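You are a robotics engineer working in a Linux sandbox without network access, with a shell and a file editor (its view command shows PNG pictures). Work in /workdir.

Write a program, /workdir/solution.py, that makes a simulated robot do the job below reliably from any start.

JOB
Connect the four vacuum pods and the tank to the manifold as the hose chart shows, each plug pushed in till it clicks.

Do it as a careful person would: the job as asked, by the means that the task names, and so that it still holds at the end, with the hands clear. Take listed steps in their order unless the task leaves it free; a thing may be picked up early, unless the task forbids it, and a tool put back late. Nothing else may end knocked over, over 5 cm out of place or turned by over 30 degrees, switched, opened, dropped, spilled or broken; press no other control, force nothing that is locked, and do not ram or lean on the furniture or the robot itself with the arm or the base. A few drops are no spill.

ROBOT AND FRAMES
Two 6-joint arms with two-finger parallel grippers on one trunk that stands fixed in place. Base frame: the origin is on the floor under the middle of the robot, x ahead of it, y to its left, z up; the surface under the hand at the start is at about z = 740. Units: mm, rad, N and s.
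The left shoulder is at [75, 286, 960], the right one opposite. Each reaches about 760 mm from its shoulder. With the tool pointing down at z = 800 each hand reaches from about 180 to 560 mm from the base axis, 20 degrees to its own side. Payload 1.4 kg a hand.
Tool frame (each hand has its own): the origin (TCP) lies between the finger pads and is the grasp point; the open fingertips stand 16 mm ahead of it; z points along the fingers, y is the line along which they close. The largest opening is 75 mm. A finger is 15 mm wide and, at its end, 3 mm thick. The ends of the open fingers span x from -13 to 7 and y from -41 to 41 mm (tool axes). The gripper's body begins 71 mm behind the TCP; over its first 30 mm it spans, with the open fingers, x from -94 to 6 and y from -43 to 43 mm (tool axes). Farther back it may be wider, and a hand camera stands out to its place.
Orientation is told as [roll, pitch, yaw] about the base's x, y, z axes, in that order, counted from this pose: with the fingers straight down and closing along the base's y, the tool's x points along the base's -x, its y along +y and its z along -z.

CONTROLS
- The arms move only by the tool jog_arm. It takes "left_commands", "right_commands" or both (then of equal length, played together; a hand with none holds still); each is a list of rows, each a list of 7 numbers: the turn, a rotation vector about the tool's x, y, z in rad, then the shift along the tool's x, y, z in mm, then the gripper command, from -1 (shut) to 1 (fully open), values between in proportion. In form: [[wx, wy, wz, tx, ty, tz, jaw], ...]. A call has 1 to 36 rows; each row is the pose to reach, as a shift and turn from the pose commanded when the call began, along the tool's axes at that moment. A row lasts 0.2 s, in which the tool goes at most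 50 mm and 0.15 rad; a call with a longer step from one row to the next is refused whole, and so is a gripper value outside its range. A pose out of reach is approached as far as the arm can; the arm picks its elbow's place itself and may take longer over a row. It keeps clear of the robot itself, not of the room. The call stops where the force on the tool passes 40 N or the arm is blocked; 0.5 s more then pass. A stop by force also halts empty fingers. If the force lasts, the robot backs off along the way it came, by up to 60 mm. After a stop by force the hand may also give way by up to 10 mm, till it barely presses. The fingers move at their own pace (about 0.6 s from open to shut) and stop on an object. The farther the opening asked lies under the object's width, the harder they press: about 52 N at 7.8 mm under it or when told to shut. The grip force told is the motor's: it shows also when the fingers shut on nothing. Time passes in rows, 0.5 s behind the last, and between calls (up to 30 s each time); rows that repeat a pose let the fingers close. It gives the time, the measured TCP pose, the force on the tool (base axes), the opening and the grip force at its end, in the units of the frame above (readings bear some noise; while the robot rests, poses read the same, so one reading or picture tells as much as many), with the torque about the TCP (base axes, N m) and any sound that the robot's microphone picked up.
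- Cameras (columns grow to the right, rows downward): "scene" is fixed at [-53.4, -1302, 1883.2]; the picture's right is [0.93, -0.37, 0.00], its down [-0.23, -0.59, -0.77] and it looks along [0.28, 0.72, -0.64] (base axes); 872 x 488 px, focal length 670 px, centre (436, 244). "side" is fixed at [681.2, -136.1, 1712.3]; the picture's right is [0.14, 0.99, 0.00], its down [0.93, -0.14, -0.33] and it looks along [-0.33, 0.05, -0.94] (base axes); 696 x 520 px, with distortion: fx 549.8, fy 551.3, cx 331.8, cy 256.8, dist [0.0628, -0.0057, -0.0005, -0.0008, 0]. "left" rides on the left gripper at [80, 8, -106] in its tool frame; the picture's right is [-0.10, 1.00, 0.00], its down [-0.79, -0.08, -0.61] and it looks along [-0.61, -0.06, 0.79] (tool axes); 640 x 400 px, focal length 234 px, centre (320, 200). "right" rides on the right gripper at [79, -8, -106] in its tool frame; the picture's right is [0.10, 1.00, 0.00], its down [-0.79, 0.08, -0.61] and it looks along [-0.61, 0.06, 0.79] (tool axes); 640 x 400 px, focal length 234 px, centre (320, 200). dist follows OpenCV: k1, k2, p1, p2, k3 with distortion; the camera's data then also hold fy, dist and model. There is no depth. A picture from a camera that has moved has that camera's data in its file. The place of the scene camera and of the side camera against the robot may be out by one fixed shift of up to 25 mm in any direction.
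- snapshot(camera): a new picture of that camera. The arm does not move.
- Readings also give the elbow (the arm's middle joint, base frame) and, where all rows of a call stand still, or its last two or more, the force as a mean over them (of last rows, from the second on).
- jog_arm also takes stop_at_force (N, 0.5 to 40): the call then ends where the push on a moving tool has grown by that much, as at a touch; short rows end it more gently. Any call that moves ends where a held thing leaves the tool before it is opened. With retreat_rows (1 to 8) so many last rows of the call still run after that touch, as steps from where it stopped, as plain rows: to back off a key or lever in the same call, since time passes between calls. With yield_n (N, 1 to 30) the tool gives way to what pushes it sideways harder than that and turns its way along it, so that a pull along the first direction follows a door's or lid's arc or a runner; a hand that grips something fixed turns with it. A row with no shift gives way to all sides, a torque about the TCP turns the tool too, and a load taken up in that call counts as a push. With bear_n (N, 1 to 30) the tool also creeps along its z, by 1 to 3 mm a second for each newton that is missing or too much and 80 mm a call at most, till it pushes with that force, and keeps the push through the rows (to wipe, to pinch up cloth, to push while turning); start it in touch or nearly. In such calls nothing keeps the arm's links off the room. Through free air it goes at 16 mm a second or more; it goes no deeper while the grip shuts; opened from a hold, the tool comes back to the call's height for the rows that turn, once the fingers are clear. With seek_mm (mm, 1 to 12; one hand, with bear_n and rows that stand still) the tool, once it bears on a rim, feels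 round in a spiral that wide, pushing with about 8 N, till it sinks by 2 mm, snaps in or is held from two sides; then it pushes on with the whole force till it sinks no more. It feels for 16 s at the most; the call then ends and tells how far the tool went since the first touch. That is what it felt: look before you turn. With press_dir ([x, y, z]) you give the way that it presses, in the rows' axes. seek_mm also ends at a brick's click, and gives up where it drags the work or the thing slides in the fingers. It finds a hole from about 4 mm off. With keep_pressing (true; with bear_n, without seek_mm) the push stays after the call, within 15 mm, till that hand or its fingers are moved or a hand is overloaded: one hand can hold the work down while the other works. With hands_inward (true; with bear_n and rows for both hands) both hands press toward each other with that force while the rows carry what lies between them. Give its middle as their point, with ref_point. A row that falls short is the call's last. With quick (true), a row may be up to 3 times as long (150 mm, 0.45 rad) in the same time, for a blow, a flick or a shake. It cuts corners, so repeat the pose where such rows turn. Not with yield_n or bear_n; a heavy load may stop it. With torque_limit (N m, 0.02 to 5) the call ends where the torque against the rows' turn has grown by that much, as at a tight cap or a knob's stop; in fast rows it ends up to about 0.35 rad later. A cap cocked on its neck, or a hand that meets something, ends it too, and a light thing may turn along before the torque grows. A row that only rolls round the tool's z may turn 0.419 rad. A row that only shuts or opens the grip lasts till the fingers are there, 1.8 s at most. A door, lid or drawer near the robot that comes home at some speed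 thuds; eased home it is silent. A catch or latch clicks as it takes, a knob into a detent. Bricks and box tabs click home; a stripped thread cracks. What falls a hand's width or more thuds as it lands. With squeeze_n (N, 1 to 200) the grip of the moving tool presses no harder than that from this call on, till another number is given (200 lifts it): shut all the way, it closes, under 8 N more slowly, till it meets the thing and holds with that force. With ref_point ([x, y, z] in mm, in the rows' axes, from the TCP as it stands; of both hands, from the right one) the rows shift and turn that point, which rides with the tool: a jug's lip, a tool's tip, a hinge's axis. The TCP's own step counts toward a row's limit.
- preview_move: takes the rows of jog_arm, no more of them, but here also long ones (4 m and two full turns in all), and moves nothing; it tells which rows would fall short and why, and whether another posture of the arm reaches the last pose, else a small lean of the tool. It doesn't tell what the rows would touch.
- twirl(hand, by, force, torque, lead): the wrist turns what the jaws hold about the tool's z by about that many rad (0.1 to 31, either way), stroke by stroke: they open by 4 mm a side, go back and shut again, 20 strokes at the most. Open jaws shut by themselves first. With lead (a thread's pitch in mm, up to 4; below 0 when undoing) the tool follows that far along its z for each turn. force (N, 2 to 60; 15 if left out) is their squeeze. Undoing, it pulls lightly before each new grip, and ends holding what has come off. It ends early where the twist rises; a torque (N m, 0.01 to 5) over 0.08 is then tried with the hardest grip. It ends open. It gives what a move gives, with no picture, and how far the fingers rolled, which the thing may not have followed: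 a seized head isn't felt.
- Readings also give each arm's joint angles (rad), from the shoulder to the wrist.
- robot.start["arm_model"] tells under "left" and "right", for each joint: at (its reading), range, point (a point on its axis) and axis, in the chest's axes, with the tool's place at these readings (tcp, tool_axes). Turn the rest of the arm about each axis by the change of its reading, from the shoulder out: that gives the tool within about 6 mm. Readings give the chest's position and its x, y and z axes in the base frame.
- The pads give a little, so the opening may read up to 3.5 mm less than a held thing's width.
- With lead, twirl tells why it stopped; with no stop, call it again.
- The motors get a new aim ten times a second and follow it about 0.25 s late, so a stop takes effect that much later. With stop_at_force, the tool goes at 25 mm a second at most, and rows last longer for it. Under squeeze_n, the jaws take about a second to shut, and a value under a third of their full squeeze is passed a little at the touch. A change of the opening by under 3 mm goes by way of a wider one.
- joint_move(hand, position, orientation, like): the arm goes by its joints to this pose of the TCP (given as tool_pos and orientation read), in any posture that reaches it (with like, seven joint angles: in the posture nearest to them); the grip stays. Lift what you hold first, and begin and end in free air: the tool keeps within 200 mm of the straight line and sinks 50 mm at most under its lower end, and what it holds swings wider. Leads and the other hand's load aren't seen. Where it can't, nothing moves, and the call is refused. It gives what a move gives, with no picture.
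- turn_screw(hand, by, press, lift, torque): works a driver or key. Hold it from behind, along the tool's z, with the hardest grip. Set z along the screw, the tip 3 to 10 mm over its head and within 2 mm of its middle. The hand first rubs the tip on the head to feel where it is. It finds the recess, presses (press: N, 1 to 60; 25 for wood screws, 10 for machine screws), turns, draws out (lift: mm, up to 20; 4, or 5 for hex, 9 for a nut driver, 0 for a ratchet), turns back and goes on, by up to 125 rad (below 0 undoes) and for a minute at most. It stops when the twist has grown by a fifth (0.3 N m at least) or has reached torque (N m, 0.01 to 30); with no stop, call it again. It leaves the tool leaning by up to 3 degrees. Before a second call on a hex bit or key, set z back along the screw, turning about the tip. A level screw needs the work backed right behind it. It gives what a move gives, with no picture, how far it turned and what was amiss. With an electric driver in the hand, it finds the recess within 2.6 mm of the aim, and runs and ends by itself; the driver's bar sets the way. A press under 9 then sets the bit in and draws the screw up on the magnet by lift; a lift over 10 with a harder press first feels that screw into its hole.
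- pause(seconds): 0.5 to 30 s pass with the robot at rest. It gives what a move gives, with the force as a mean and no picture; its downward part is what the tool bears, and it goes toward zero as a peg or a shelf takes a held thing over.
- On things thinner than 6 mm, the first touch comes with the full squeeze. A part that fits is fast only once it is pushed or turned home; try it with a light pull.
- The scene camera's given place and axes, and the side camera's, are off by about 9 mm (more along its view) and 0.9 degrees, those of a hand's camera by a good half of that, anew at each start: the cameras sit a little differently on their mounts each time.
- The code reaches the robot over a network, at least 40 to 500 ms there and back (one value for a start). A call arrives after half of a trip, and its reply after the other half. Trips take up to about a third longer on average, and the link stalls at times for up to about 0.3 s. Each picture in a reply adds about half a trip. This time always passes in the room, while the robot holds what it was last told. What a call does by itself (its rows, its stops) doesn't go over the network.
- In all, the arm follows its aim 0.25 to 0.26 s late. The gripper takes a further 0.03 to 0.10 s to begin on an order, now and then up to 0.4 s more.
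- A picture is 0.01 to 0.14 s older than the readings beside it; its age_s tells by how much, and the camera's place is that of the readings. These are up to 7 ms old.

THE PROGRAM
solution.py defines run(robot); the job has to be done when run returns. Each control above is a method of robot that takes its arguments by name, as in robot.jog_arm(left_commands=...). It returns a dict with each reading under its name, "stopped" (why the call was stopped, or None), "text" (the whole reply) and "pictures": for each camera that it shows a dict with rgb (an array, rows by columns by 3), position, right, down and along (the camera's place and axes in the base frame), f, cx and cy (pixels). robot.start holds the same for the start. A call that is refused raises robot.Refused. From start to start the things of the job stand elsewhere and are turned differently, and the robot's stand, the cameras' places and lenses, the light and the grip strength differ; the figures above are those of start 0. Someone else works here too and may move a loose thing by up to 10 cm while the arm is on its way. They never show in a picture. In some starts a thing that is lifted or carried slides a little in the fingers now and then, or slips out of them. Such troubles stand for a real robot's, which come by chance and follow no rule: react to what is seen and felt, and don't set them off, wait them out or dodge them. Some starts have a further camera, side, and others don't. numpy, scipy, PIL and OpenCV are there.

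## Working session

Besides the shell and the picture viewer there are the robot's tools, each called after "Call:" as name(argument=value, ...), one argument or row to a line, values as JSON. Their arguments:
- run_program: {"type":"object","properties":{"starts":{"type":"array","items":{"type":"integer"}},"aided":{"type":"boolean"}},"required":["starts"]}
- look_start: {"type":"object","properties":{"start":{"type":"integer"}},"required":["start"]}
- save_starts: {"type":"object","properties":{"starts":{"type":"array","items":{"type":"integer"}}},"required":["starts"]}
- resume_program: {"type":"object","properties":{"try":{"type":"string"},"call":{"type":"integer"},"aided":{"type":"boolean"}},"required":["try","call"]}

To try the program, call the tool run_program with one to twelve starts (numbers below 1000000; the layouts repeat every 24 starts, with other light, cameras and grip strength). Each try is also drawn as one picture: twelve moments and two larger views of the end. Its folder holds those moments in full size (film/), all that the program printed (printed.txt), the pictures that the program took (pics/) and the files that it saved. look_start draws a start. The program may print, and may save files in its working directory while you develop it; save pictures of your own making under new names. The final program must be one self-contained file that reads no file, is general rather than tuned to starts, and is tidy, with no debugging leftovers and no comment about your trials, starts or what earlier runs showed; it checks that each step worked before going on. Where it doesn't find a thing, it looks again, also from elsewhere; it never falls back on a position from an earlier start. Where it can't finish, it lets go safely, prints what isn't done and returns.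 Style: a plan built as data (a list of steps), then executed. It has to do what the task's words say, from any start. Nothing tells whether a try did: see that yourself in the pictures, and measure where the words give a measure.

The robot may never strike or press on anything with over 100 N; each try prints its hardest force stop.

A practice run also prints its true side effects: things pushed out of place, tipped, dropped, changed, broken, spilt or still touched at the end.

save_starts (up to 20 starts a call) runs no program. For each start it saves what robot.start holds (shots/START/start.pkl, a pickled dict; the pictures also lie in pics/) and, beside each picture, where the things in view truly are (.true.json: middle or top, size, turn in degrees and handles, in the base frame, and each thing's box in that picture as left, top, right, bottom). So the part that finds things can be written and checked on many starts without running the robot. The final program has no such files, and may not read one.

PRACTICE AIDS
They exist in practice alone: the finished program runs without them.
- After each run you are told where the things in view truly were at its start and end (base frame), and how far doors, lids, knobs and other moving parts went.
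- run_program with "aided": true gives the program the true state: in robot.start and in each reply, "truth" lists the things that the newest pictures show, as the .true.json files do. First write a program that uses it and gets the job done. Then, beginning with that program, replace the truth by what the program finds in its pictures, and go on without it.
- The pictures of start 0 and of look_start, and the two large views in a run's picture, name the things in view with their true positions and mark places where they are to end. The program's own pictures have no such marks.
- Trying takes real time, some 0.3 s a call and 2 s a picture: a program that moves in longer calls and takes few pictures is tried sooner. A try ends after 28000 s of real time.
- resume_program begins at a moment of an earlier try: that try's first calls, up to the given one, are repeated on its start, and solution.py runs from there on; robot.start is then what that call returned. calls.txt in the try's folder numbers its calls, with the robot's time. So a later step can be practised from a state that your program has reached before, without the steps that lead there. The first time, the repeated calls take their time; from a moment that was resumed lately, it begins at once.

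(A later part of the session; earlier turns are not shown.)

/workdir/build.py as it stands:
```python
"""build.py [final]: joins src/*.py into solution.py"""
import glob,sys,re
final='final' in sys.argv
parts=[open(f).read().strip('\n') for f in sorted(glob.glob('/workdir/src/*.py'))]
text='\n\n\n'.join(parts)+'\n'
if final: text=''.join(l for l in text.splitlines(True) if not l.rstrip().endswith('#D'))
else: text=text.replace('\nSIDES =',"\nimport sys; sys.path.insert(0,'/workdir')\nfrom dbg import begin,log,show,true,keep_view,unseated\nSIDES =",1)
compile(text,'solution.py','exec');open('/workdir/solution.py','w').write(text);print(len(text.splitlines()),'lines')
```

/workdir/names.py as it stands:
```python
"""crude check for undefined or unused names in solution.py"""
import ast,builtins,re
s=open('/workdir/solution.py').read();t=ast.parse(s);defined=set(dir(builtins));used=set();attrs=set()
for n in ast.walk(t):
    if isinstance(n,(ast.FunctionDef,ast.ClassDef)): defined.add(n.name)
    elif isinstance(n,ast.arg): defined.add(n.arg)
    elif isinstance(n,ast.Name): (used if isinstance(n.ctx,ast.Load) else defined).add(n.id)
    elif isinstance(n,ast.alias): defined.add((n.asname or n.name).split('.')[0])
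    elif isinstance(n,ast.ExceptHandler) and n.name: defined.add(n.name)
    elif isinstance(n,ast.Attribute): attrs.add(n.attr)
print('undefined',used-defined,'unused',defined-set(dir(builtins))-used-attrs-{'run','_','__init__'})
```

```bash
cd /workdir && cat src/j_job.py
```

```text
# ---------------------------------------------------------------- the job

# Places to look from, as x, y outward, z and tilt in degrees; both hands go there mirrored.
SURVEY = [(310, 380, 920, 0), (320, 380, 900, 35), (320, 170, 900, 35), (300, 270, 930, 20), (340, 200, 880, 30)]
VANTAGES = [(300, 200, 1000, 0), (370, 370, 960, 0), (270, 360, 980, -10), (390, 150, 950, 0)]
PARKED = (270, 400, 1020, 0)
CARRYING = TABLE + 85
NUDGES = (1.3, 0, 3.5)  # up or down, at each try to put a plug in
# Strokes of a push: force inward and sideways, twist about the pin and rise of the nose in degrees.
PUSHES = [[(6, 0, 0, 0), (12, 0, 0, 0), *wiggle, (8, 0, 0, 0), (0, 0, 0, 0)] for wiggle in (
    [(17, 0, twist, 0) for twist in (4, 7, 0, -7, -7, 0, 7, 7, 0)],
    [(18, *stroke) for stroke in ((0, 3, 1), (3, 5, 2), (3, 0, 3), (0, -5, 4), (-3, -5, 5), (-3, 0, 6), (0, 5, 6), (0, 0, 3))])]
MOST_MOVES = 80
PATIENCE = 6  # moves for one step after which a plug is carried even if another hose seems to be caught with it
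# What a hand has taken: the thing as it lay, and for a plug its pose in the tool's frame and the view that shows it.
Hold = namedtuple("Hold", "grasp thing held view")


class Unfinished(Exception):
    """The job can't be taken any further."""


def mirrored(arm, x, y, z, tilt):
    return pose_at([x, y * SIDES[arm.side], z], tilt=np.radians(tilt))


def holds_plug(arm):
    return 11.5 < arm.gap < 16.5


class Job:
    def __init__(self, robot):
        self.body = Body(robot)
        self.map, self.arms = self.body.map, self.body.arms
        self.start = robot.start
        self.grasps, self.colours = {}, {}  # for each port
        self.tries = Counter()  # moves made for each step, and checks of each port
        self.failures = []  # things as they lay when they could not be taken
        self.clicks = {}  # for each port, how the arm stood and held the plug when it clicked
        self.proved = set()  # ports whose plugs were home after the last hose was moved

    def spread(self, *where):
        """Takes both hands, wide open, to mirrored places."""
        for arm in self.arms:
            arm.opening = WIDE_OPEN
        self.body.travel({arm: [mirrored(arm, *where)] for arm in self.arms})
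        for arm in self.arms:
            if np.abs(arm.aim - arm.q).max() > 0.045: log("resync", arm.side, 1000 * (arm.aim - arm.q))  #D
            if np.abs(arm.aim - arm.q).max() > SAG:
                arm.aim = arm.q

    # ------------------------------------------------------------ making the plan

    def survey(self):
        """Finds each camera's place against its fingers and the row of ports."""
        views = {arm: [View(self.start["pictures"][arm.side], arm)] for arm in self.arms}
        unsure, waiting, sightings = set(self.arms), [], Counter()
        for count, where in enumerate(SURVEY, 1):
            self.spread(*where)
            for arm in self.arms:
                views[arm].append(self.body.snapshot(arm))
                waiting.insert(0, views[arm][-1])
            if count < 3:
                continue
            unsure = {arm for arm in unsure if not self.map.see_fingertips(views[arm])}
            while waiting and not unsure:
                view = waiting.pop(0)
                sightings[view.arm] += len(self.map.see(view, self.map.open_ports))
                keep_view(view, self.body)  #D
            log("survey", self.map.state[36:], list(sightings.values()))  #D
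            if all(sightings[arm] >= 8 for arm in self.arms):
                return
        raise Unfinished("the ports were not found")

    def read_chart(self):
        """The colour of hose for each port."""
        readings = Counter()
        x, y, _ = self.map.port("C")
        for back, aside, z, tilt in ((110, 150, 1010, 57), (60, 130, 990, 62), (130, 220, 1030, 55), (40, 170, 1000, 60)):
            places = {arm: [max(x - back, 350), SIDES[arm.side] * max(aside + SIDES[arm.side] * y, 110), z] for arm in self.arms}
            self.body.travel({arm: [pose_at(place, tilt=np.radians(tilt))] for arm, place in places.items()})
            for arm in self.arms:
                readings += read_chart(self.body.look(arm))
            log("chart", [(''.join(c[0] if c != 'black' else 'k' for c in r), n) for r, n in readings.most_common(3)])  #D
            for reading, count in readings.most_common(1):
                if count >= 5 and count >= 0.7 * sum(readings.values()):
                    return dict(zip(PORTS, reading))
        raise Unfinished("the hose chart could not be read")

    def inspect(self, colours):
        """Looks over the bench from one vantage after another, telling each time all that was seen so far."""
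        bench = Bench(self.map, self.grasps, self.arms, self.failures)
        for where in VANTAGES:
            self.spread(*where)
            for arm in self.arms:
                bench.add(self.body.look(arm), colours)
            log("seen", "; ".join(f"{c} " + " ".join("(%.0f %.0f %.0f %.2f)" % (*p.place[:2], np.degrees(p.yaw), p.fit) for p in (bench.end(c, 1), bench.end(c, -1)) if p) for c in colours), unseated(self.map))  #D
            yield bench

    def make_plan(self):
        """The ten connections. The hose nearest to the row comes first, before others are laid over it."""
        self.survey()
        self.grasps = {port: plugging_grasps(self.arms, self.map, port) for port in PORTS}
        colours = self.colours = self.read_chart()
        for bench in self.inspect(COLOURS):
            if all(bench.end(colour, side) for colour in COLOURS for side in (-1, 1)):
                break
        steps = [Step(colours[port], port, other) for port, other in permutations(PORTS, 2) if colours[port] == colours[other]]
        return sorted(steps, key=lambda step: (bench.distance(step.colour), step.colour, step.port in MANIFOLD))

    # ------------------------------------------------------------ choosing what comes next

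    def choose(self, steps):
        """The move that promises best; the plan's order is left only where its next step keeps failing or can't be made."""
        colours = list(dict.fromkeys(step.colour for step in steps))
        delays = {step: 2 * self.tries[step] + (0 if step.other_port in self.map.filled else 6) + 9 * colours.index(step.colour) for step in steps}
        steps = sorted(steps, key=delays.get)
        for count, bench in enumerate(self.inspect(colours), 1):
            plug = bench.ends(steps[0])[0]
            if count < (1 if plug and plug.fit > 0.68 else 2 if plug else 3):
                continue
            best, limit = None, np.inf
            for step in steps:
                move = delays[step] < limit and bench.best_move(step, min(limit - delays[step], 45))
                if move:
                    log("option", step.port, move.cost, delays[step], type(move.thing).__name__, move.by)  #D
                    best, limit = move, move.cost + delays[step]
            if best:
                return best, bench
        raise Unfinished("no plug that is left could be found and reached")

    # ------------------------------------------------------------ taking and carrying

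    def hover(self, arm, pose):
        """Brings the hand down to a pose from above, while the other one gets out of the way."""
        route = [shifted(pose, 40 * UP), pose]
        routes = {other: route if other is arm else [mirrored(other, *PARKED)] for other in self.arms}
        return self.body.travel(routes) or self.body.go(arm, pose, holds=2)

    def brush(self, grasp, plug, view, sense):
        """Comes down beside a plug with shut fingers and brushes over it, so that a hose on top of it stays outside them.

        With sense 1 the fingers come from the side that looks clearer, with -1 from the other.
        """
        body, arm = self.body, grasp.arm
        high, low = grasp.pose(plug, 45), grasp.pose(plug, 15.5)
        ahead, left = heading(low[3]), heading(low[3] + np.pi / 2)
        room = np.array([[x * ahead + 16 * UP + y * left for y in range(0, 27, 2)] for x in range(-18, 7, 2)])
        crowds = {side: crowding([view], plug.colour, plug.place + room - (1 - side) * 13 * left) for side in (-1, 1)}
        aside = 22 * sense * min(crowds, key=crowds.get) * left
        log("brush", crowds, sense, aside)  #D
        if clearance(self.map, hand_points(arm, shifted(low, aside), grasp.opening)) < 2:
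            return True
        if not body.go(arm, high):
            return False
        body.grip(arm, 0)
        if not body.go(arm, shifted(high, aside), shifted(low, aside), holds=2):
            return False
        body.grip(arm, grasp.opening - 10)
        return body.go(arm, low)

    def pick(self, thing, grasps, daring, brushing):
        """Shuts the hand on a plug or a piece of hose; gives the grasp and the thing as last seen, or None."""
        body, arm = self.body, grasps[0].arm
        arm.opening = 50
        grasp = find_grasp(self.map, grasps, thing, margin=0)
        if not (grasp and self.hover(arm, grasp.pose(thing, HOVER))):
            return None
        high, is_plug = body.look(arm), not isinstance(thing, Piece)
        if is_plug:
            thing = max(loose_plugs(self.map, high, thing.colour, thing), default=None, key=lambda plug: plug.fit)
        else:
            thing = find_hose(high, thing)
        grasp = thing and find_grasp(self.map, grasps, thing, margin=0)
        log("high", show(thing), grasp and grasp[1:])  #D
        if not grasp:
            return None
        arm.opening = grasp.opening
        if not body.go(arm, grasp.pose(thing, 60), grasp.pose(thing, 28), holds=2):
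            return None
        low = body.look(arm)
        thing = fit_lying(high, low, thing) if is_plug else find_hose(low, thing)
        log("low", show(thing), thing and clutter([low], thing), thing and true(thing))  #D
        if not thing or thing.fit < 0.4 or not is_plug and clutter([low], thing) > 0.06 + 0.025 * daring:
            return None
        if brushing and not self.brush(grasp, thing, low, brushing) or not body.go(arm, grasp.pose(thing, 8)):
            return None
        # The fingers are narrowed, so that their tips come down between the thing and a hose beside it.
        body.grip(arm, grasp.opening - 10)
        if not body.go(arm, grasp.pose(thing)):
            return None
        log("down", body.miss(arm, grasp.pose(thing)), true(thing))  #D
        body.grip(arm, 0)
        log("gap", arm.gap)  #D
        return grasp, thing

    def take(self, move):
        """Gets the move's thing, and nothing else, between the fingers; gives a Hold, or None."""
        arm, thing, tries = move.grasps[0].arm, move.thing, self.tries[move.step]
        for brushing in (0, 1, -1):
            if brushing:
                self.let_go(arm)
            picked = self.pick(thing, move.grasps, tries, brushing)
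            if not picked:
                return None
            grasp, thing = picked
            if isinstance(thing, Piece):
                return Hold(grasp, thing, None, None) if 2 < arm.gap < 6.6 else None
            if holds_plug(arm):
                view = self.body.look(arm)
                held = self.in_hand(arm, thing)
                held = fit_held([view], held) if move.by is None else held
                log("grip", show(self.in_hand(arm, thing)), "->", show(held), "SNARED" * bool(snared(view, held)), overhang(held))  #D
                if tries > PATIENCE or not snared(view, held):
                    return Hold(grasp, thing, held, view)
            elif arm.gap < 2:
                return None
        return None

    def carry(self, arm, *goal):
        """Lifts what the hand holds, and takes it to the goal clear of the robot and the fixtures."""
        lifted = self.body.pose(arm)
        lifted[2] = max(CARRYING, lifted[2] + 20)
        clear = shifted(lifted, -max(self.map.depth(lifted[:3]) + 85, 0) * self.map.inward)
        clear[0] = max(clear[0], 320)
        return self.body.go(arm, lifted, clear, *goal, pace=30, holds=2)

    def let_go(self, arm):
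        """Opens the hand and lifts it away."""
        if arm.opening < 32:
            self.body.grip(arm, 32)
        pose = self.body.pose(arm)
        back = 20 * self.map.inward * (self.map.depth(pose[:3]) > -80)
        self.body.go(arm, shifted(pose, 30 * UP), shifted(pose, max(CARRYING + 55 - pose[2], 40) * UP - back), holds=0)

    def put_down(self, grasp, spot):
        self.carry(grasp.arm, grasp.pose(spot, 45), grasp.pose(spot, 3))

    def shift(self, arm, by, lift):
        """Moves what the hand holds across the bench; takes it back if the hose catches."""
        start = self.body.pose(arm)
        goal = start + np.r_[by, 0, 0] + np.r_[2 * UP, 0, 0, 0]
        if not self.body.go(arm, shifted(start, lift * UP), shifted(goal, lift * UP), pace=30):
            goal = self.body.pose(arm)
            goal[2] = start[2] + 4
        self.body.go(arm, goal)

    # ------------------------------------------------------------ plugging in

    def in_hand(self, arm, plug):
        """The plug's pose in the tool's frame, now that the fingers have turned and centred it."""
        pose = self.body.pose(arm)
        axes = tool_axes(*pose[3:])
        along = unit((plug.axes[:, 0] @ axes) * [1, 0, 1])
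        across = [0, -np.sign(along[0]), 0]
        return plug._replace(place=((plug.place - pose[:3]) @ axes) * [1, 0, 1], axes=np.c_[along, across, np.cross(along, across)])

    def secure(self, arm, held, view):
        """Takes the plug anew if it sits too far back or forward in the fingers.

        Gives the plug in the tool's frame and the view of it, or None if it can't be plugged in as it sits.
        """
        body = self.body
        if rooted(view, held._replace(place=view.tool_place + view.tool_axes @ held.place, axes=view.tool_axes @ held.axes)) < 0.3:
            log("STOPPED unrooted")  #D
            return None
        if abs(overhang(held)) > 4.5:
            pose = body.pose(arm)
            body.grip(arm, 22)
            body.go(arm, shifted(pose, overhang(held) * heading(pose[3])))
            body.grip(arm, 0)
            view = body.look(arm)
            held = fit_held([view], held._replace(place=held.at([-overhang(held), 0, 0])))
            log("regrip", show(held), overhang(held))  #D
        return (held, view) if holds_plug(arm) and abs(overhang(held)) < 7.5 else None

    def facing(self, held, port, gap, aside=0.0, above=0.0):
        """The pose that brings the pin's tip so far before the port, the nose a little raised."""
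        tilt = np.arctan2(held.axes[2, 0], -held.axes[0, 0]) + 0.015
        tilt = np.clip(tilt, lean_for(port) + (0.035 if port == "TANK" else -0.1), lean_for(port) + 0.12)
        tip = self.map.port(port) + euler(0, 0, self.map.yaw) @ [-gap, aside, above]
        return pose_at(tip - tool_axes(self.map.yaw, tilt) @ held.tip, self.map.yaw, tilt)

    def push(self, arm, held, strokes):
        """Presses the plug in from where its pin touches, and lets up again; True if it clicked.

        The joints are soft, so a straight push is had by aiming each beyond its place by what it yields.
        """
        body, row = self.body, euler(0, 0, self.map.yaw)
        _, axes, jacobian = arm.chain.solve(arm.q + self.map.offsets(arm.side))
        aims = []
        for force, sideways, twist, rise in strokes:
            rock = row @ np.radians([twist, -rise, 0])
            aims.append(arm.aim + np.linalg.solve(jacobian, np.r_[3 * self.map.inward - np.cross(rock, axes @ held.tip), rock])
                        + GIVE * (row @ [force, sideways, 0] @ jacobian[:3]) / 1000)
        before = len(body.heard)
        body.play({arm: aims})
        return body.heard.rfind("snap", before) > body.heard.rfind("pop", before)

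    def press(self, arm, held, least):
        """Pushes at least so many times, and more if the plug goes deeper; True if it clicked."""
        start = self.body.pose(arm)
        for count, strokes in enumerate(2 * PUSHES):
            if count >= least and self.body.miss(arm, start) @ self.map.inward < 4.5:
                break
            clicked = self.push(arm, held, strokes)
            log("push", self.body.miss(arm, start), 'snap' * clicked, true(self.body.pose(arm)))  #D
            if clicked:
                return True
        return False

    def insert(self, arm, port, held, view):
        """Carries the held plug to the port, lines it up and pushes it in; True once it has clicked."""
        body, views = self.body, [view]
        beside = 36 * np.sign(body.pose(arm)[1] - self.map.port(port)[1])
        for nudge in NUDGES:
            if not (self.carry(arm, self.facing(held, port, 56, beside, 35)) and holds_plug(arm)):
                return False
            views.append(body.look(arm, self.map.open_ports))
            log("aside", views[-1].ports, self.map.port(port), show(held))  #D
            sighting = self.facing(held, port, 42, views[-1].eye[1] / 2, -7 if port == "TANK" else -2)
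            if not (body.go(arm, shifted(sighting, -10 * self.map.inward)) and body.go(arm, sighting, holds=2) and holds_plug(arm)):
                return False
            views.append(body.look(arm, self.map.open_ports))
            held = fit_held(views[-3:], held)
            log("slit", port in views[-1].ports, len(views[-1].ports), self.map.port(port), show(held), body.miss(arm, self.facing(held, port, 0)), true(body.pose(arm)))  #D
            if held.fit < 0.07:
                return False
            # Along the camera's line of sight, the pin meets the hole even if its distance is misjudged.
            sight = tool_axes(*self.facing(held, port, 0)[3:]) @ (held.tip - views[-1].eye)
            for gap in (22, 13, 6, -3):
                pose = self.facing(held, port, gap, 0, nudge - gap * sight[2] / (sight @ self.map.inward))
                body.go(arm, pose)
                log("near", gap, body.miss(arm, pose), true(pose))  #D
            if self.press(arm, held, 2):
                self.clicks[port] = arm, arm.q, held
                return True
            body.go(arm, shifted(pose, -30 * self.map.inward))
        return False

    def prove(self, port):
        """Takes hold of a plug in its port again and presses it home, as a moved hose may have drawn it back."""
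        body, (arm, q, held) = self.body, self.clicks[port]
        self.tries[port] += 1
        ahead = overhang(held) - 1.5
        pose = shifted(body.pose(arm, q), ahead * self.map.inward)
        arm.opening = 40
        down = self.hover(arm, shifted(pose, 60 * UP - 20 * self.map.inward))
        if down and all(body.go(arm, shifted(pose, height * UP), holds=2) for height in (24, 10, 0)) and np.linalg.norm(body.miss(arm, pose)) < 5:
            body.grip(arm, 0)
        log("PROVE", port, arm.gap, body.miss(arm, pose), true(pose))  #D
        if holds_plug(arm):
            self.press(arm, held._replace(place=held.at([-ahead, 0, 0])), 1)
            self.proved.add(port)
        self.let_go(arm)
        if port not in self.proved:
            self.check_ports()

    # ------------------------------------------------------------ working through the plan

    def make(self, move, bench):
        step, arm = move.step, move.grasps[0].arm
        log("MOVE", step.colour, step.port, arm.side, type(move.thing).__name__, show(move.thing), "TO " + str(move.by) if move.by is not None else "", move.cost)  #D
        self.tries[step] += 1
        self.proved.clear()
        hold = self.take(move)
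        secured = hold and move.by is None and self.secure(arm, hold.held, hold.view)
        if hold and move.by is not None:
            forward = move.by[:3] @ hold.thing.axes[:, 0] >= 0
            self.shift(arm, move.by, 14 if not forward else 70 if hold.held and self.map.filled else 45)
        elif not secured:
            self.failures.append(move.thing)
        elif self.insert(arm, step.port, *secured):
            self.map.filled.add(step.port)
            self.proved.add(step.port)
        elif holds_plug(arm):
            plain = hold.grasp._replace(skew=0, roll=0)
            self.put_down(plain, bench.resting_place(move, plain))
        self.let_go(arm)
        log("RESULT", step.port, bool(hold), step.port in self.map.filled)  #D

    def check_ports(self):
        """Looks along the row, and counts a port as open again if its plug is gone."""
        *_, bench = self.inspect([])
        self.map.filled -= {port for port in self.map.filled if bench.vacant(self.colours[port], port)}
        log("CHECK", self.map.open_ports)  #D

    def execute(self, plan):
        """Makes the plan's connections, then goes over them once more."""
        for _ in range(MOST_MOVES):
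            pending = [step for step in plan if step.port not in self.map.filled]
            unproved = [port for port in PORTS if port not in self.proved and self.tries[port] < 4]
            if self.body.robot.t > 1100: break  #D
            self.body.heard = ""
            if pending:
                self.make(*self.choose(pending))
            elif unproved:
                self.prove(min(unproved, key=lambda port: (self.tries[port], self.clicks[port][0].side)))
            else:
                return
            if "pop" in self.body.heard:
                self.proved.clear()
                self.check_ports()
        raise Unfinished("too many attempts failed")


def run(robot):
    robot = begin(robot)  #D
    job = Job(robot)
    try:
        job.execute(job.make_plan())
    except Unfinished as reason:
        print(f"Not done: {reason}; still open: {', '.join(job.map.open_ports)}")
    job.spread(*PARKED)
    [job.body.look(arm) for arm in job.arms]  #D
    log("END", job.map.open_ports, sum(job.tries.values()), unseated(job.map))  #D
```

```bash
cd /workdir && python build.py && python names.py; rm -rf old/src_030; cp -r src old/src_030
```

```text
1649 lines
undefined set() unused set()
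```

Call:
run_program(
  starts=[38,27,24,28,47,14,3,4,17,5,1,8],
  aided=true,
)

```text
start 38: the program ran to its end; ended at 1121 s after 687 calls; force stops 1, the hardest at 40 N; side effects: none; picture: runs/030_start38/film.png
truly, at the start (base frame, mm): red hose middle [389.0, -106.0, 746.0]; red hose plug middle [458.0, 146.0, 748.0], turned -107.0 degrees; red hose plug middle [333.0, -362.0, 747.0], turned 82.0 degrees; yellow hose middle [273.0, -38.0, 744.0]; yellow hose plug middle [267.0, 224.0, 747.0], turned 15.0 degrees; yellow hose plug middle [280.0, -299.0, 747.0], turned 149.0 degrees; green hose middle [421.0, 10.0, 744.0]; green hose plug middle [408.0, 271.0, 747.0], turned 91.0 degrees; green hose plug middle [405.0, -250.0, 747.0], turned 53.0 degrees; blue hose middle [353.0, 82.0, 744.0]; blue hose plug middle [339.0, 343.0, 747.0], turned 82.0 degrees; blue hose plug middle [386.0, -177.0, 748.0], turned -80.0 degrees; black hose middle [402.0, 136.0, 754.0]; black hose plug middle [366.0, 390.0, 747.0], turned 168.0 degrees; black hose plug middle [506.0, -85.0, 811.0], turned 90.0 degrees; hose chart middle [699.0, 98.0, 873.0], turned -82.0 degrees
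truly, at the end (base frame, mm): red hose middle [351.0, 42.0, 759.0]; red hose plug middle [456.0, 165.0, 771.0], turned 90.0 degrees; red hose plug middle [455.0, -119.0, 771.0], turned 88.0 degrees; yellow hose middle [335.0, 258.0, 756.0]; yellow hose plug middle [456.0, 395.0, 771.0], turned 11.0 degrees; yellow hose plug middle [456.0, 120.0, 771.0], turned -160.0 degrees; green hose middle [339.0, -59.0, 755.0]; green hose plug middle [455.0, 75.0, 771.0], turned 78.0 degrees; green hose plug middle [456.0, -219.0, 772.0], turned -141.0 degrees; blue hose middle [317.0, 159.0, 756.0]; blue hose plug middle [456.0, 290.0, 771.0], turned 56.0 degrees; blue hose plug middle [373.0, -42.0, 777.0], turned -147.0 degrees; black hose middle [358.0, -138.0, 763.0]; black hose plug middle [456.0, -15.0, 771.0], turned 77.0 degrees; black hose plug middle [456.0, -318.0, 772.0], turned 107.0 degrees

start 27: the program ran to its end; ended at 1111 s after 750 calls; force stops 3, the hardest at 52 N; side effects: none; picture: runs/030_start27/film.png
truly, at the start (base frame, mm): red hose middle [305.0, -66.0, 744.0]; red hose plug middle [292.0, 196.0, 747.0], turned 98.0 degrees; red hose plug middle [318.0, -327.0, 747.0], turned 85.0 degrees; yellow hose middle [242.0, -136.0, 744.0]; yellow hose plug middle [184.0, 120.0, 747.0], turned 26.0 degrees; yellow hose plug middle [299.0, -391.0, 747.0], turned 160.0 degrees; green hose middle [378.0, -47.0, 744.0]; green hose plug middle [393.0, 214.0, 747.0], turned 90.0 degrees; green hose plug middle [368.0, -309.0, 747.0], turned 97.0 degrees; blue hose middle [361.0, 156.0, 745.0]; blue hose plug middle [338.0, 417.0, 747.0], turned 103.0 degrees; blue hose plug middle [396.0, -103.0, 748.0], turned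 -78.0 degrees; black hose middle [323.0, 152.0, 744.0]; black hose plug middle [302.0, 413.0, 747.0], turned 134.0 degrees; black hose plug middle [343.0, -109.0, 747.0], turned 65.0 degrees; hose chart middle [647.0, 43.0, 873.0], turned -85.0 degrees
truly, at the end (base frame, mm): red hose middle [287.0, -30.0, 757.0]; red hose plug middle [406.0, 115.0, 771.0], turned -13.0 degrees; red hose plug middle [407.0, -170.0, 772.0], turned 109.0 degrees; yellow hose middle [285.0, 204.0, 756.0]; yellow hose plug middle [407.0, 345.0, 772.0], turned 70.0 degrees; yellow hose plug middle [407.0, 70.0, 772.0], turned -90.0 degrees; green hose middle [306.0, -122.0, 753.0]; green hose plug middle [407.0, 25.0, 772.0], turned 83.0 degrees; green hose plug middle [407.0, -270.0, 772.0], turned -144.0 degrees; blue hose middle [298.0, 113.0, 762.0]; blue hose plug middle [407.0, 240.0, 772.0], turned 84.0 degrees; blue hose plug middle [406.0, -21.0, 771.0], turned 173.0 degrees; black hose middle [314.0, -183.0, 758.0]; black hose plug middle [407.0, -64.0, 772.0], turned -96.0 degrees; black hose plug middle [407.0, -369.0, 772.0], turned -100.0 degrees

start 24: the program ran to its end; ended at 546 s after 389 calls; force stops 0; side effects: none; picture: runs/030_start24/film.png
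truly, at the start (base frame, mm): red hose middle [384.0, -190.0, 746.0]; red hose plug middle [330.0, 63.0, 748.0], turned -66.0 degrees; red hose plug middle [397.0, -451.0, 747.0], turned 107.0 degrees; yellow hose middle [265.0, -76.0, 744.0]; yellow hose plug middle [246.0, 185.0, 747.0], turned 17.0 degrees; yellow hose plug middle [285.0, -337.0, 747.0], turned 152.0 degrees; green hose middle [449.0, -162.0, 746.0]; green hose plug middle [486.0, 97.0, 747.0], turned 95.0 degrees; green hose plug middle [439.0, -422.0, 747.0], turned 82.0 degrees; blue hose middle [414.0, -31.0, 744.0]; blue hose plug middle [370.0, 227.0, 747.0], turned 100.0 degrees; blue hose plug middle [489.0, -280.0, 747.0], turned 139.0 degrees; black hose middle [387.0, 11.0, 746.0]; black hose plug middle [474.0, 256.0, 747.0], turned 45.0 degrees; black hose plug middle [330.0, -241.0, 747.0], turned 156.0 degrees
truly, at the end (base frame, mm): red hose middle [396.0, -145.0, 758.0]; red hose plug middle [507.0, 15.0, 772.0], turned -44.0 degrees; red hose plug middle [507.0, -270.0, 772.0], turned 177.0 degrees; yellow hose middle [386.0, 108.0, 756.0]; yellow hose plug middle [507.0, 245.0, 772.0], turned 60.0 degrees; yellow hose plug middle [507.0, -30.0, 772.0], turned -99.0 degrees; green hose middle [402.0, -225.0, 756.0]; green hose plug middle [506.0, -74.0, 772.0], turned -73.0 degrees; green hose plug middle [507.0, -370.0, 772.0], turned -92.0 degrees; blue hose middle [389.0, 8.0, 754.0]; blue hose plug middle [507.0, 140.0, 771.0], turned 56.0 degrees; blue hose plug middle [507.0, -120.0, 772.0], turned 151.0 degrees; black hose middle [407.0, -288.0, 755.0]; black hose plug middle [507.0, -165.0, 772.0], turned 58.0 degrees; black hose plug middle [507.0, -469.0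, 772.0], turned -98.0 degrees

start 28: the program ran to its end; ended at 572 s after 371 calls; force stops 0; side effects: none; picture: runs/030_start28/film.png
truly, at the start (base frame, mm): red hose middle [395.0, -195.0, 744.0]; red hose plug middle [395.0, 67.0, 747.0], turned 88.0 degrees; red hose plug middle [392.0, -456.0, 747.0], turned 85.0 degrees; yellow hose middle [237.0, -223.0, 744.0]; yellow hose plug middle [250.0, 38.0, 747.0], turned 10.0 degrees; yellow hose plug middle [225.0, -484.0, 747.0], turned 145.0 degrees; green hose middle [427.0, -72.0, 744.0]; green hose plug middle [426.0, 190.0, 747.0], turned 127.0 degrees; green hose plug middle [428.0, -333.0, 747.0], turned 63.0 degrees; blue hose middle [359.0, -73.0, 744.0]; blue hose plug middle [362.0, 188.0, 747.0], turned 94.0 degrees; blue hose plug middle [329.0, -332.0, 747.0], turned 83.0 degrees; black hose middle [274.0, 2.0, 744.0]; black hose plug middle [256.0, 263.0, 747.0], turned 132.0 degrees; black hose plug middle [292.0, -259.0, 747.0], turned 66.0 degrees; hose chart middle [701.0, -158.0, 873.0], turned -80.0 degrees
truly, at the end (base frame, mm): red hose middle [353.0, -101.0, 757.0]; red hose plug middle [457.0, 15.0, 772.0], turned -48.0 degrees; red hose plug middle [457.0, -270.0, 772.0], turned -131.0 degrees; yellow hose middle [336.0, 108.0, 757.0]; yellow hose plug middle [457.0, 245.0, 772.0], turned 77.0 degrees; yellow hose plug middle [457.0, -30.0, 772.0], turned -119.0 degrees; green hose middle [342.0, -212.0, 755.0]; green hose plug middle [457.0, -75.0, 772.0], turned 31.0 degrees; green hose plug middle [457.0, -370.0, 772.0], turned -123.0 degrees; blue hose middle [337.0, -5.0, 754.0]; blue hose plug middle [457.0, 140.0, 771.0], turned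 23.0 degrees; blue hose plug middle [457.0, -120.0, 771.0], turned 168.0 degrees; black hose middle [341.0, -316.0, 755.0]; black hose plug middle [457.0, -165.0, 772.0], turned -10.0 degrees; black hose plug middle [456.0, -470.0, 771.0], turned -164.0 degrees

start 47: the program ran to its end; ended at 966 s after 749 calls; force stops 0; side effects: none; picture: runs/030_start47/film.png
truly, at the start (base frame, mm): red hose middle [288.0, -16.0, 744.0]; red hose plug middle [261.0, 244.0, 747.0], turned 98.0 degrees; red hose plug middle [315.0, -277.0, 747.0], turned 91.0 degrees; yellow hose middle [200.0, 57.0, 744.0]; yellow hose plug middle [213.0, 318.0, 747.0], turned 10.0 degrees; yellow hose plug middle [186.0, -205.0, 747.0], turned 144.0 degrees; green hose middle [378.0, 106.0, 744.0]; green hose plug middle [370.0, 368.0, 747.0], turned 132.0 degrees; green hose plug middle [386.0, -156.0, 747.0], turned 62.0 degrees; blue hose middle [312.0, 212.0, 744.0]; blue hose plug middle [300.0, 473.0, 747.0], turned 54.0 degrees; blue hose plug middle [324.0, -50.0, 747.0], turned 118.0 degrees; black hose middle [236.0, 172.0, 744.0]; black hose plug middle [225.0, 434.0, 747.0], turned 130.0 degrees; black hose plug middle [247.0, -89.0, 747.0], turned 65.0 degrees; hose chart middle [634.0, 139.0, 873.0], turned -83.0 degrees
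truly, at the end (base frame, mm): red hose middle [286.0, 74.0, 756.0]; red hose plug middle [405.0, 215.0, 772.0], turned 23.0 degrees; red hose plug middle [407.0, -70.0, 771.0], turned -172.0 degrees; yellow hose middle [174.0, 57.0, 744.0]; yellow hose plug middle [171.0, 318.0, 747.0], turned 83.0 degrees; yellow hose plug middle [185.0, -205.0, 747.0], turned 107.0 degrees; green hose middle [289.0, -20.0, 755.0]; green hose plug middle [407.0, 125.0, 772.0], turned 36.0 degrees; green hose plug middle [406.0, -169.0, 771.0], turned 119.0 degrees; blue hose middle [285.0, 215.0, 754.0]; blue hose plug middle [406.0, 340.0, 771.0], turned 22.0 degrees; blue hose plug middle [407.0, 80.0, 772.0], turned -105.0 degrees; black hose middle [295.0, -128.0, 757.0]; black hose plug middle [406.0, 35.0, 771.0], turned -15.0 degrees; black hose plug middle [406.0, -269.0, 771.0], turned 137.0 degrees

start 14: the program ran to its end; ended at 1125 s after 649 calls; force stops 1, the hardest at 40 N; side effects: none; picture: runs/030_start14/film.png
truly, at the start (base frame, mm): red hose middle [389.0, -106.0, 746.0]; red hose plug middle [458.0, 146.0, 748.0], turned -107.0 degrees; red hose plug middle [333.0, -362.0, 747.0], turned 82.0 degrees; yellow hose middle [273.0, -38.0, 744.0]; yellow hose plug middle [267.0, 224.0, 747.0], turned 15.0 degrees; yellow hose plug middle [280.0, -300.0, 747.0], turned 149.0 degrees; green hose middle [421.0, 10.0, 744.0]; green hose plug middle [408.0, 271.0, 747.0], turned 91.0 degrees; green hose plug middle [405.0, -250.0, 747.0], turned 53.0 degrees; blue hose middle [354.0, 82.0, 744.0]; blue hose plug middle [339.0, 343.0, 747.0], turned 82.0 degrees; blue hose plug middle [386.0, -177.0, 748.0], turned -80.0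 degrees; black hose middle [402.0, 136.0, 754.0]; black hose plug middle [367.0, 390.0, 747.0], turned 168.0 degrees; black hose plug middle [506.0, -85.0, 811.0], turned 90.0 degrees; hose chart middle [699.0, 98.0, 873.0], turned -82.0 degrees
truly, at the end (base frame, mm): red hose middle [352.0, -11.0, 755.0]; red hose plug middle [456.0, 165.0, 772.0], turned -89.0 degrees; red hose plug middle [456.0, -121.0, 772.0], turned -112.0 degrees; yellow hose middle [335.0, 256.0, 755.0]; yellow hose plug middle [456.0, 394.0, 771.0], turned 39.0 degrees; yellow hose plug middle [457.0, 120.0, 772.0], turned -167.0 degrees; green hose middle [360.0, -57.0, 755.0]; green hose plug middle [456.0, 77.0, 772.0], turned -88.0 degrees; green hose plug middle [456.0, -220.0, 772.0], turned -116.0 degrees; blue hose middle [340.0, 144.0, 754.0]; blue hose plug middle [457.0, 290.0, 772.0], turned 18.0 degrees; blue hose plug middle [457.0, 29.0, 772.0], turned -87.0 degrees; black hose middle [366.0, -130.0, 763.0]; black hose plug middle [456.0, -13.0, 772.0], turned 73.0 degrees; black hose plug middle [456.0, -319.0, 772.0], turned 107.0 degrees

start 3: the program ran to its end; ended at 1109 s after 608 calls; force stops 0; side effects: none; picture: runs/030_start3/film.png
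truly, at the start (base frame, mm): red hose middle [305.0, -66.0, 744.0]; red hose plug middle [292.0, 196.0, 747.0], turned 98.0 degrees; red hose plug middle [318.0, -327.0, 747.0], turned 85.0 degrees; yellow hose middle [242.0, -136.0, 744.0]; yellow hose plug middle [184.0, 120.0, 747.0], turned 26.0 degrees; yellow hose plug middle [299.0, -391.0, 747.0], turned 160.0 degrees; green hose middle [378.0, -47.0, 744.0]; green hose plug middle [393.0, 214.0, 747.0], turned 90.0 degrees; green hose plug middle [368.0, -309.0, 747.0], turned 97.0 degrees; blue hose middle [361.0, 156.0, 745.0]; blue hose plug middle [338.0, 417.0, 747.0], turned 103.0 degrees; blue hose plug middle [396.0, -103.0, 748.0], turned -78.0 degrees; black hose middle [323.0, 152.0, 744.0]; black hose plug middle [302.0, 413.0, 747.0], turned 134.0 degrees; black hose plug middle [343.0, -109.0, 747.0], turned 65.0 degrees; hose chart middle [647.0, 43.0, 873.0], turned -85.0 degrees
truly, at the end (base frame, mm): red hose middle [290.0, -33.0, 759.0]; red hose plug middle [407.0, 116.0, 772.0], turned -73.0 degrees; red hose plug middle [407.0, -170.0, 772.0], turned 151.0 degrees; yellow hose middle [196.0, 339.0, 731.0]; yellow hose plug middle [406.0, 346.0, 771.0], turned -24.0 degrees; green hose middle [302.0, -114.0, 754.0]; green hose plug middle [406.0, 26.0, 771.0], turned 41.0 degrees; green hose plug middle [406.0, -270.0, 772.0], turned 155.0 degrees; blue hose middle [298.0, 75.0, 757.0]; blue hose plug middle [406.0, 239.0, 772.0], turned 77.0 degrees; blue hose plug middle [406.0, -21.0, 772.0], turned 107.0 degrees; black hose middle [309.0, -191.0, 764.0]; black hose plug middle [407.0, -64.0, 772.0], turned -89.0 degrees; black hose plug middle [406.0, -369.0, 772.0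], turned -81.0 degrees

start 4: the program ran to its end; ended at 678 s after 406 calls; force stops 0; side effects: none; picture: runs/030_start4/film.png
truly, at the start (base frame, mm): red hose middle [395.0, -195.0, 744.0]; red hose plug middle [395.0, 67.0, 747.0], turned 88.0 degrees; red hose plug middle [392.0, -456.0, 747.0], turned 85.0 degrees; yellow hose middle [237.0, -223.0, 744.0]; yellow hose plug middle [250.0, 38.0, 747.0], turned 10.0 degrees; yellow hose plug middle [225.0, -484.0, 747.0], turned 145.0 degrees; green hose middle [427.0, -72.0, 744.0]; green hose plug middle [426.0, 190.0, 747.0], turned 127.0 degrees; green hose plug middle [428.0, -333.0, 747.0], turned 63.0 degrees; blue hose middle [359.0, -73.0, 744.0]; blue hose plug middle [362.0, 188.0, 747.0], turned 94.0 degrees; blue hose plug middle [329.0, -332.0, 747.0], turned 83.0 degrees; black hose middle [274.0, 2.0, 744.0]; black hose plug middle [256.0, 263.0, 747.0], turned 132.0 degrees; black hose plug middle [292.0, -259.0, 747.0], turned 66.0 degrees; hose chart middle [701.0, -158.0, 873.0], turned -80.0 degrees
truly, at the end (base frame, mm): red hose middle [354.0, -101.0, 757.0]; red hose plug middle [457.0, 15.0, 772.0], turned -62.0 degrees; red hose plug middle [457.0, -270.0, 772.0], turned -170.0 degrees; yellow hose middle [336.0, 108.0, 757.0]; yellow hose plug middle [457.0, 245.0, 772.0], turned 66.0 degrees; yellow hose plug middle [457.0, -30.0, 772.0], turned -95.0 degrees; green hose middle [341.0, -212.0, 755.0]; green hose plug middle [456.0, -75.0, 771.0], turned 51.0 degrees; green hose plug middle [457.0, -370.0, 772.0], turned -107.0 degrees; blue hose middle [336.0, -5.0, 754.0]; blue hose plug middle [456.0, 139.0, 772.0], turned 77.0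 degrees; blue hose plug middle [457.0, -120.0, 771.0], turned 170.0 degrees; black hose middle [341.0, -317.0, 755.0]; black hose plug middle [457.0, -165.0, 772.0], turned -25.0 degrees; black hose plug middle [457.0, -470.0, 772.0], turned -128.0 degrees

start 17: the program ran to its end; ended at 734 s after 542 calls; force stops 1, the hardest at 63 N; side effects: none; picture: runs/030_start17/film.png
truly, at the start (base frame, mm): red hose middle [378.0, -8.0, 744.0]; red hose plug middle [438.0, 246.0, 747.0], turned 122.0 degrees; red hose plug middle [319.0, -263.0, 747.0], turned 140.0 degrees; yellow hose middle [286.0, -233.0, 744.0]; yellow hose plug middle [303.0, 28.0, 747.0], turned 72.0 degrees; yellow hose plug middle [274.0, -494.0, 747.0], turned 115.0 degrees; green hose middle [412.0, -167.0, 744.0]; green hose plug middle [434.0, 94.0, 747.0], turned 118.0 degrees; green hose plug middle [391.0, -428.0, 747.0], turned 62.0 degrees; blue hose middle [366.0, -15.0, 746.0]; blue hose plug middle [346.0, 245.0, 747.0], turned 64.0 degrees; blue hose plug middle [388.0, -276.0, 747.0], turned 109.0 degrees; black hose middle [264.0, -102.0, 746.0]; black hose plug middle [251.0, 159.0, 747.0], turned 124.0 degrees; black hose plug middle [307.0, -360.0, 748.0], turned -77.0 degrees; hose chart middle [694.0, -159.0, 873.0], turned -81.0 degrees
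truly, at the end (base frame, mm): red hose middle [344.0, -113.0, 753.0]; red hose plug middle [456.0, 15.0, 771.0], turned 43.0 degrees; red hose plug middle [457.0, -270.0, 771.0], turned -178.0 degrees; yellow hose middle [344.0, 86.0, 758.0]; yellow hose plug middle [457.0, 245.0, 771.0], turned 47.0 degrees; yellow hose plug middle [457.0, -30.0, 772.0], turned -92.0 degrees; green hose middle [340.0, -216.0, 757.0]; green hose plug middle [457.0, -75.0, 771.0], turned 17.0 degrees; green hose plug middle [457.0, -369.0, 772.0], turned -141.0 degrees; blue hose middle [343.0, -12.0, 758.0]; blue hose plug middle [456.0, 140.0, 771.0], turned 66.0 degrees; blue hose plug middle [457.0, -120.0, 772.0], turned 90.0 degrees; black hose middle [341.0, -316.0, 755.0]; black hose plug middle [457.0, -165.0, 772.0], turned 35.0 degrees; black hose plug middle [457.0, -470.0, 771.0], turned -157.0 degrees

start 5: the program ran to its end; ended at 577 s after 396 calls; force stops 1, the hardest at 40 N; side effects: none; picture: runs/030_start5/film.png
truly, at the start (base frame, mm): red hose middle [396.0, -44.0, 747.0]; red hose plug middle [379.0, 216.0, 749.0], turned -169.0 degrees; red hose plug middle [384.0, -305.0, 748.0], turned -8.0 degrees; yellow hose middle [440.0, -182.0, 745.0]; yellow hose plug middle [493.0, 75.0, 748.0], turned -103.0 degrees; yellow hose plug middle [383.0, -437.0, 747.0], turned 73.0 degrees; green hose middle [475.0, -49.0, 744.0]; green hose plug middle [478.0, 212.0, 747.0], turned 99.0 degrees; green hose plug middle [472.0, -311.0, 747.0], turned 64.0 degrees; blue hose middle [405.0, 99.0, 744.0]; blue hose plug middle [382.0, 359.0, 747.0], turned 76.0 degrees; blue hose plug middle [426.0, -162.0, 747.0], turned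 98.0 degrees; black hose middle [383.0, 113.0, 746.0]; black hose plug middle [432.0, 370.0, 747.0], turned -60.0 degrees; black hose plug middle [340.0, -145.0, 747.0], turned 148.0 degrees
truly, at the end (base frame, mm): red hose middle [398.0, -47.0, 760.0]; red hose plug middle [507.0, 115.0, 772.0], turned -152.0 degrees; red hose plug middle [507.0, -170.0, 772.0], turned 18.0 degrees; yellow hose middle [414.0, 174.0, 758.0]; yellow hose plug middle [507.0, 345.0, 772.0], turned 90.0 degrees; yellow hose plug middle [507.0, 70.0, 772.0], turned 92.0 degrees; green hose middle [426.0, -78.0, 759.0]; green hose plug middle [506.0, 26.0, 772.0], turned -82.0 degrees; green hose plug middle [507.0, -270.0, 772.0], turned -118.0 degrees; blue hose middle [400.0, 122.0, 755.0]; blue hose plug middle [506.0, 241.0, 771.0], turned -37.0 degrees; blue hose plug middle [507.0, -20.0, 771.0], turned -123.0 degrees; black hose middle [412.0, -189.0, 758.0]; black hose plug middle [507.0, -65.0, 772.0], turned 88.0 degrees; black hose plug middle [507.0, -370.0, 772.0], turned -92.0 degrees

start 1: the program ran to its end; ended at 1116 s after 637 calls; force stops 0; side effects: none; picture: runs/030_start1/film.png
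truly, at the start (base frame, mm): red hose middle [320.0, 62.0, 747.0]; red hose plug middle [379.0, 317.0, 747.0], turned 80.0 degrees; red hose plug middle [263.0, -194.0, 747.0], turned -96.0 degrees; yellow hose middle [235.0, -84.0, 744.0]; yellow hose plug middle [206.0, 176.0, 747.0], turned 34.0 degrees; yellow hose plug middle [264.0, -345.0, 747.0], turned 155.0 degrees; green hose middle [366.0, -62.0, 744.0]; green hose plug middle [372.0, 199.0, 747.0], turned 100.0 degrees; green hose plug middle [363.0, -324.0, 747.0], turned 71.0 degrees; blue hose middle [333.0, -34.0, 744.0]; blue hose plug middle [315.0, 227.0, 747.0], turned 73.0 degrees; blue hose plug middle [320.0, -294.0, 747.0], turned 120.0 degrees; black hose middle [277.0, 89.0, 745.0]; black hose plug middle [279.0, 345.0, 747.0], turned 168.0 degrees; black hose plug middle [351.0, -158.0, 751.0], turned 22.0 degrees; hose chart middle [632.0, -49.0, 873.0], turned -78.0 degrees
truly, at the end (base frame, mm): red hose middle [290.0, -72.0, 754.0]; red hose plug middle [407.0, 65.0, 772.0], turned 76.0 degrees; red hose plug middle [406.0, -220.0, 771.0], turned 163.0 degrees; yellow hose middle [285.0, 158.0, 756.0]; yellow hose plug middle [407.0, 295.0, 772.0], turned 46.0 degrees; yellow hose plug middle [407.0, 20.0, 772.0], turned -111.0 degrees; green hose middle [298.0, -198.0, 758.0]; green hose plug middle [406.0, -26.0, 772.0], turned 57.0 degrees; green hose plug middle [406.0, -320.0, 771.0], turned 157.0 degrees; blue hose middle [299.0, 31.0, 756.0]; blue hose plug middle [407.0, 190.0, 772.0], turned 75.0 degrees; blue hose plug middle [406.0, -71.0, 772.0], turned -99.0 degrees; black hose middle [304.0, -246.0, 761.0]; black hose plug middle [407.0, -114.0, 772.0],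 turned 87.0 degrees; black hose plug middle [406.0, -419.0, 772.0], turned 88.0 degrees

start 8: the program ran to its end; ended at 688 s after 374 calls; force stops 0; side effects: none; picture: runs/030_start8/film.png
truly, at the start (base frame, mm): red hose middle [341.0, 7.0, 744.0]; red hose plug middle [323.0, 268.0, 747.0], turned 97.0 degrees; red hose plug middle [358.0, -255.0, 747.0], turned 88.0 degrees; yellow hose middle [235.0, -8.0, 744.0]; yellow hose plug middle [236.0, 254.0, 747.0], turned 13.0 degrees; yellow hose plug middle [233.0, -270.0, 747.0], turned 147.0 degrees; green hose middle [432.0, 37.0, 744.0]; green hose plug middle [429.0, 299.0, 747.0], turned 131.0 degrees; green hose plug middle [435.0, -225.0, 747.0], turned 61.0 degrees; blue hose middle [385.0, 107.0, 744.0]; blue hose plug middle [391.0, 368.0, 747.0], turned 50.0 degrees; blue hose plug middle [379.0, -155.0, 747.0], turned 114.0 degrees; black hose middle [312.0, -57.0, 744.0]; black hose plug middle [309.0, 205.0, 747.0], turned 129.0 degrees; black hose plug middle [314.0, -319.0, 747.0], turned 62.0 degrees
truly, at the end (base frame, mm): red hose middle [338.0, 19.0, 754.0]; red hose plug middle [457.0, 165.0, 772.0], turned 79.0 degrees; red hose plug middle [457.0, -120.0, 772.0], turned 103.0 degrees; yellow hose middle [335.0, 258.0, 757.0]; yellow hose plug middle [456.0, 395.0, 772.0], turned 39.0 degrees; yellow hose plug middle [457.0, 120.0, 772.0], turned -107.0 degrees; green hose middle [352.0, -98.0, 759.0]; green hose plug middle [457.0, 75.0, 772.0], turned 85.0 degrees; green hose plug middle [457.0, -220.0, 772.0], turned -148.0 degrees; blue hose middle [359.0, 115.0, 762.0]; blue hose plug middle [457.0, 290.0, 772.0], turned 88.0 degrees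; blue hose plug middle [457.0, 30.0, 771.0], turned -150.0 degrees; black hose middle [344.0, -147.0, 756.0]; black hose plug middle [457.0, -15.0, 772.0], turned -40.0 degrees; black hose plug middle [456.0, -318.0, 771.0], turned 128.0 degrees
```

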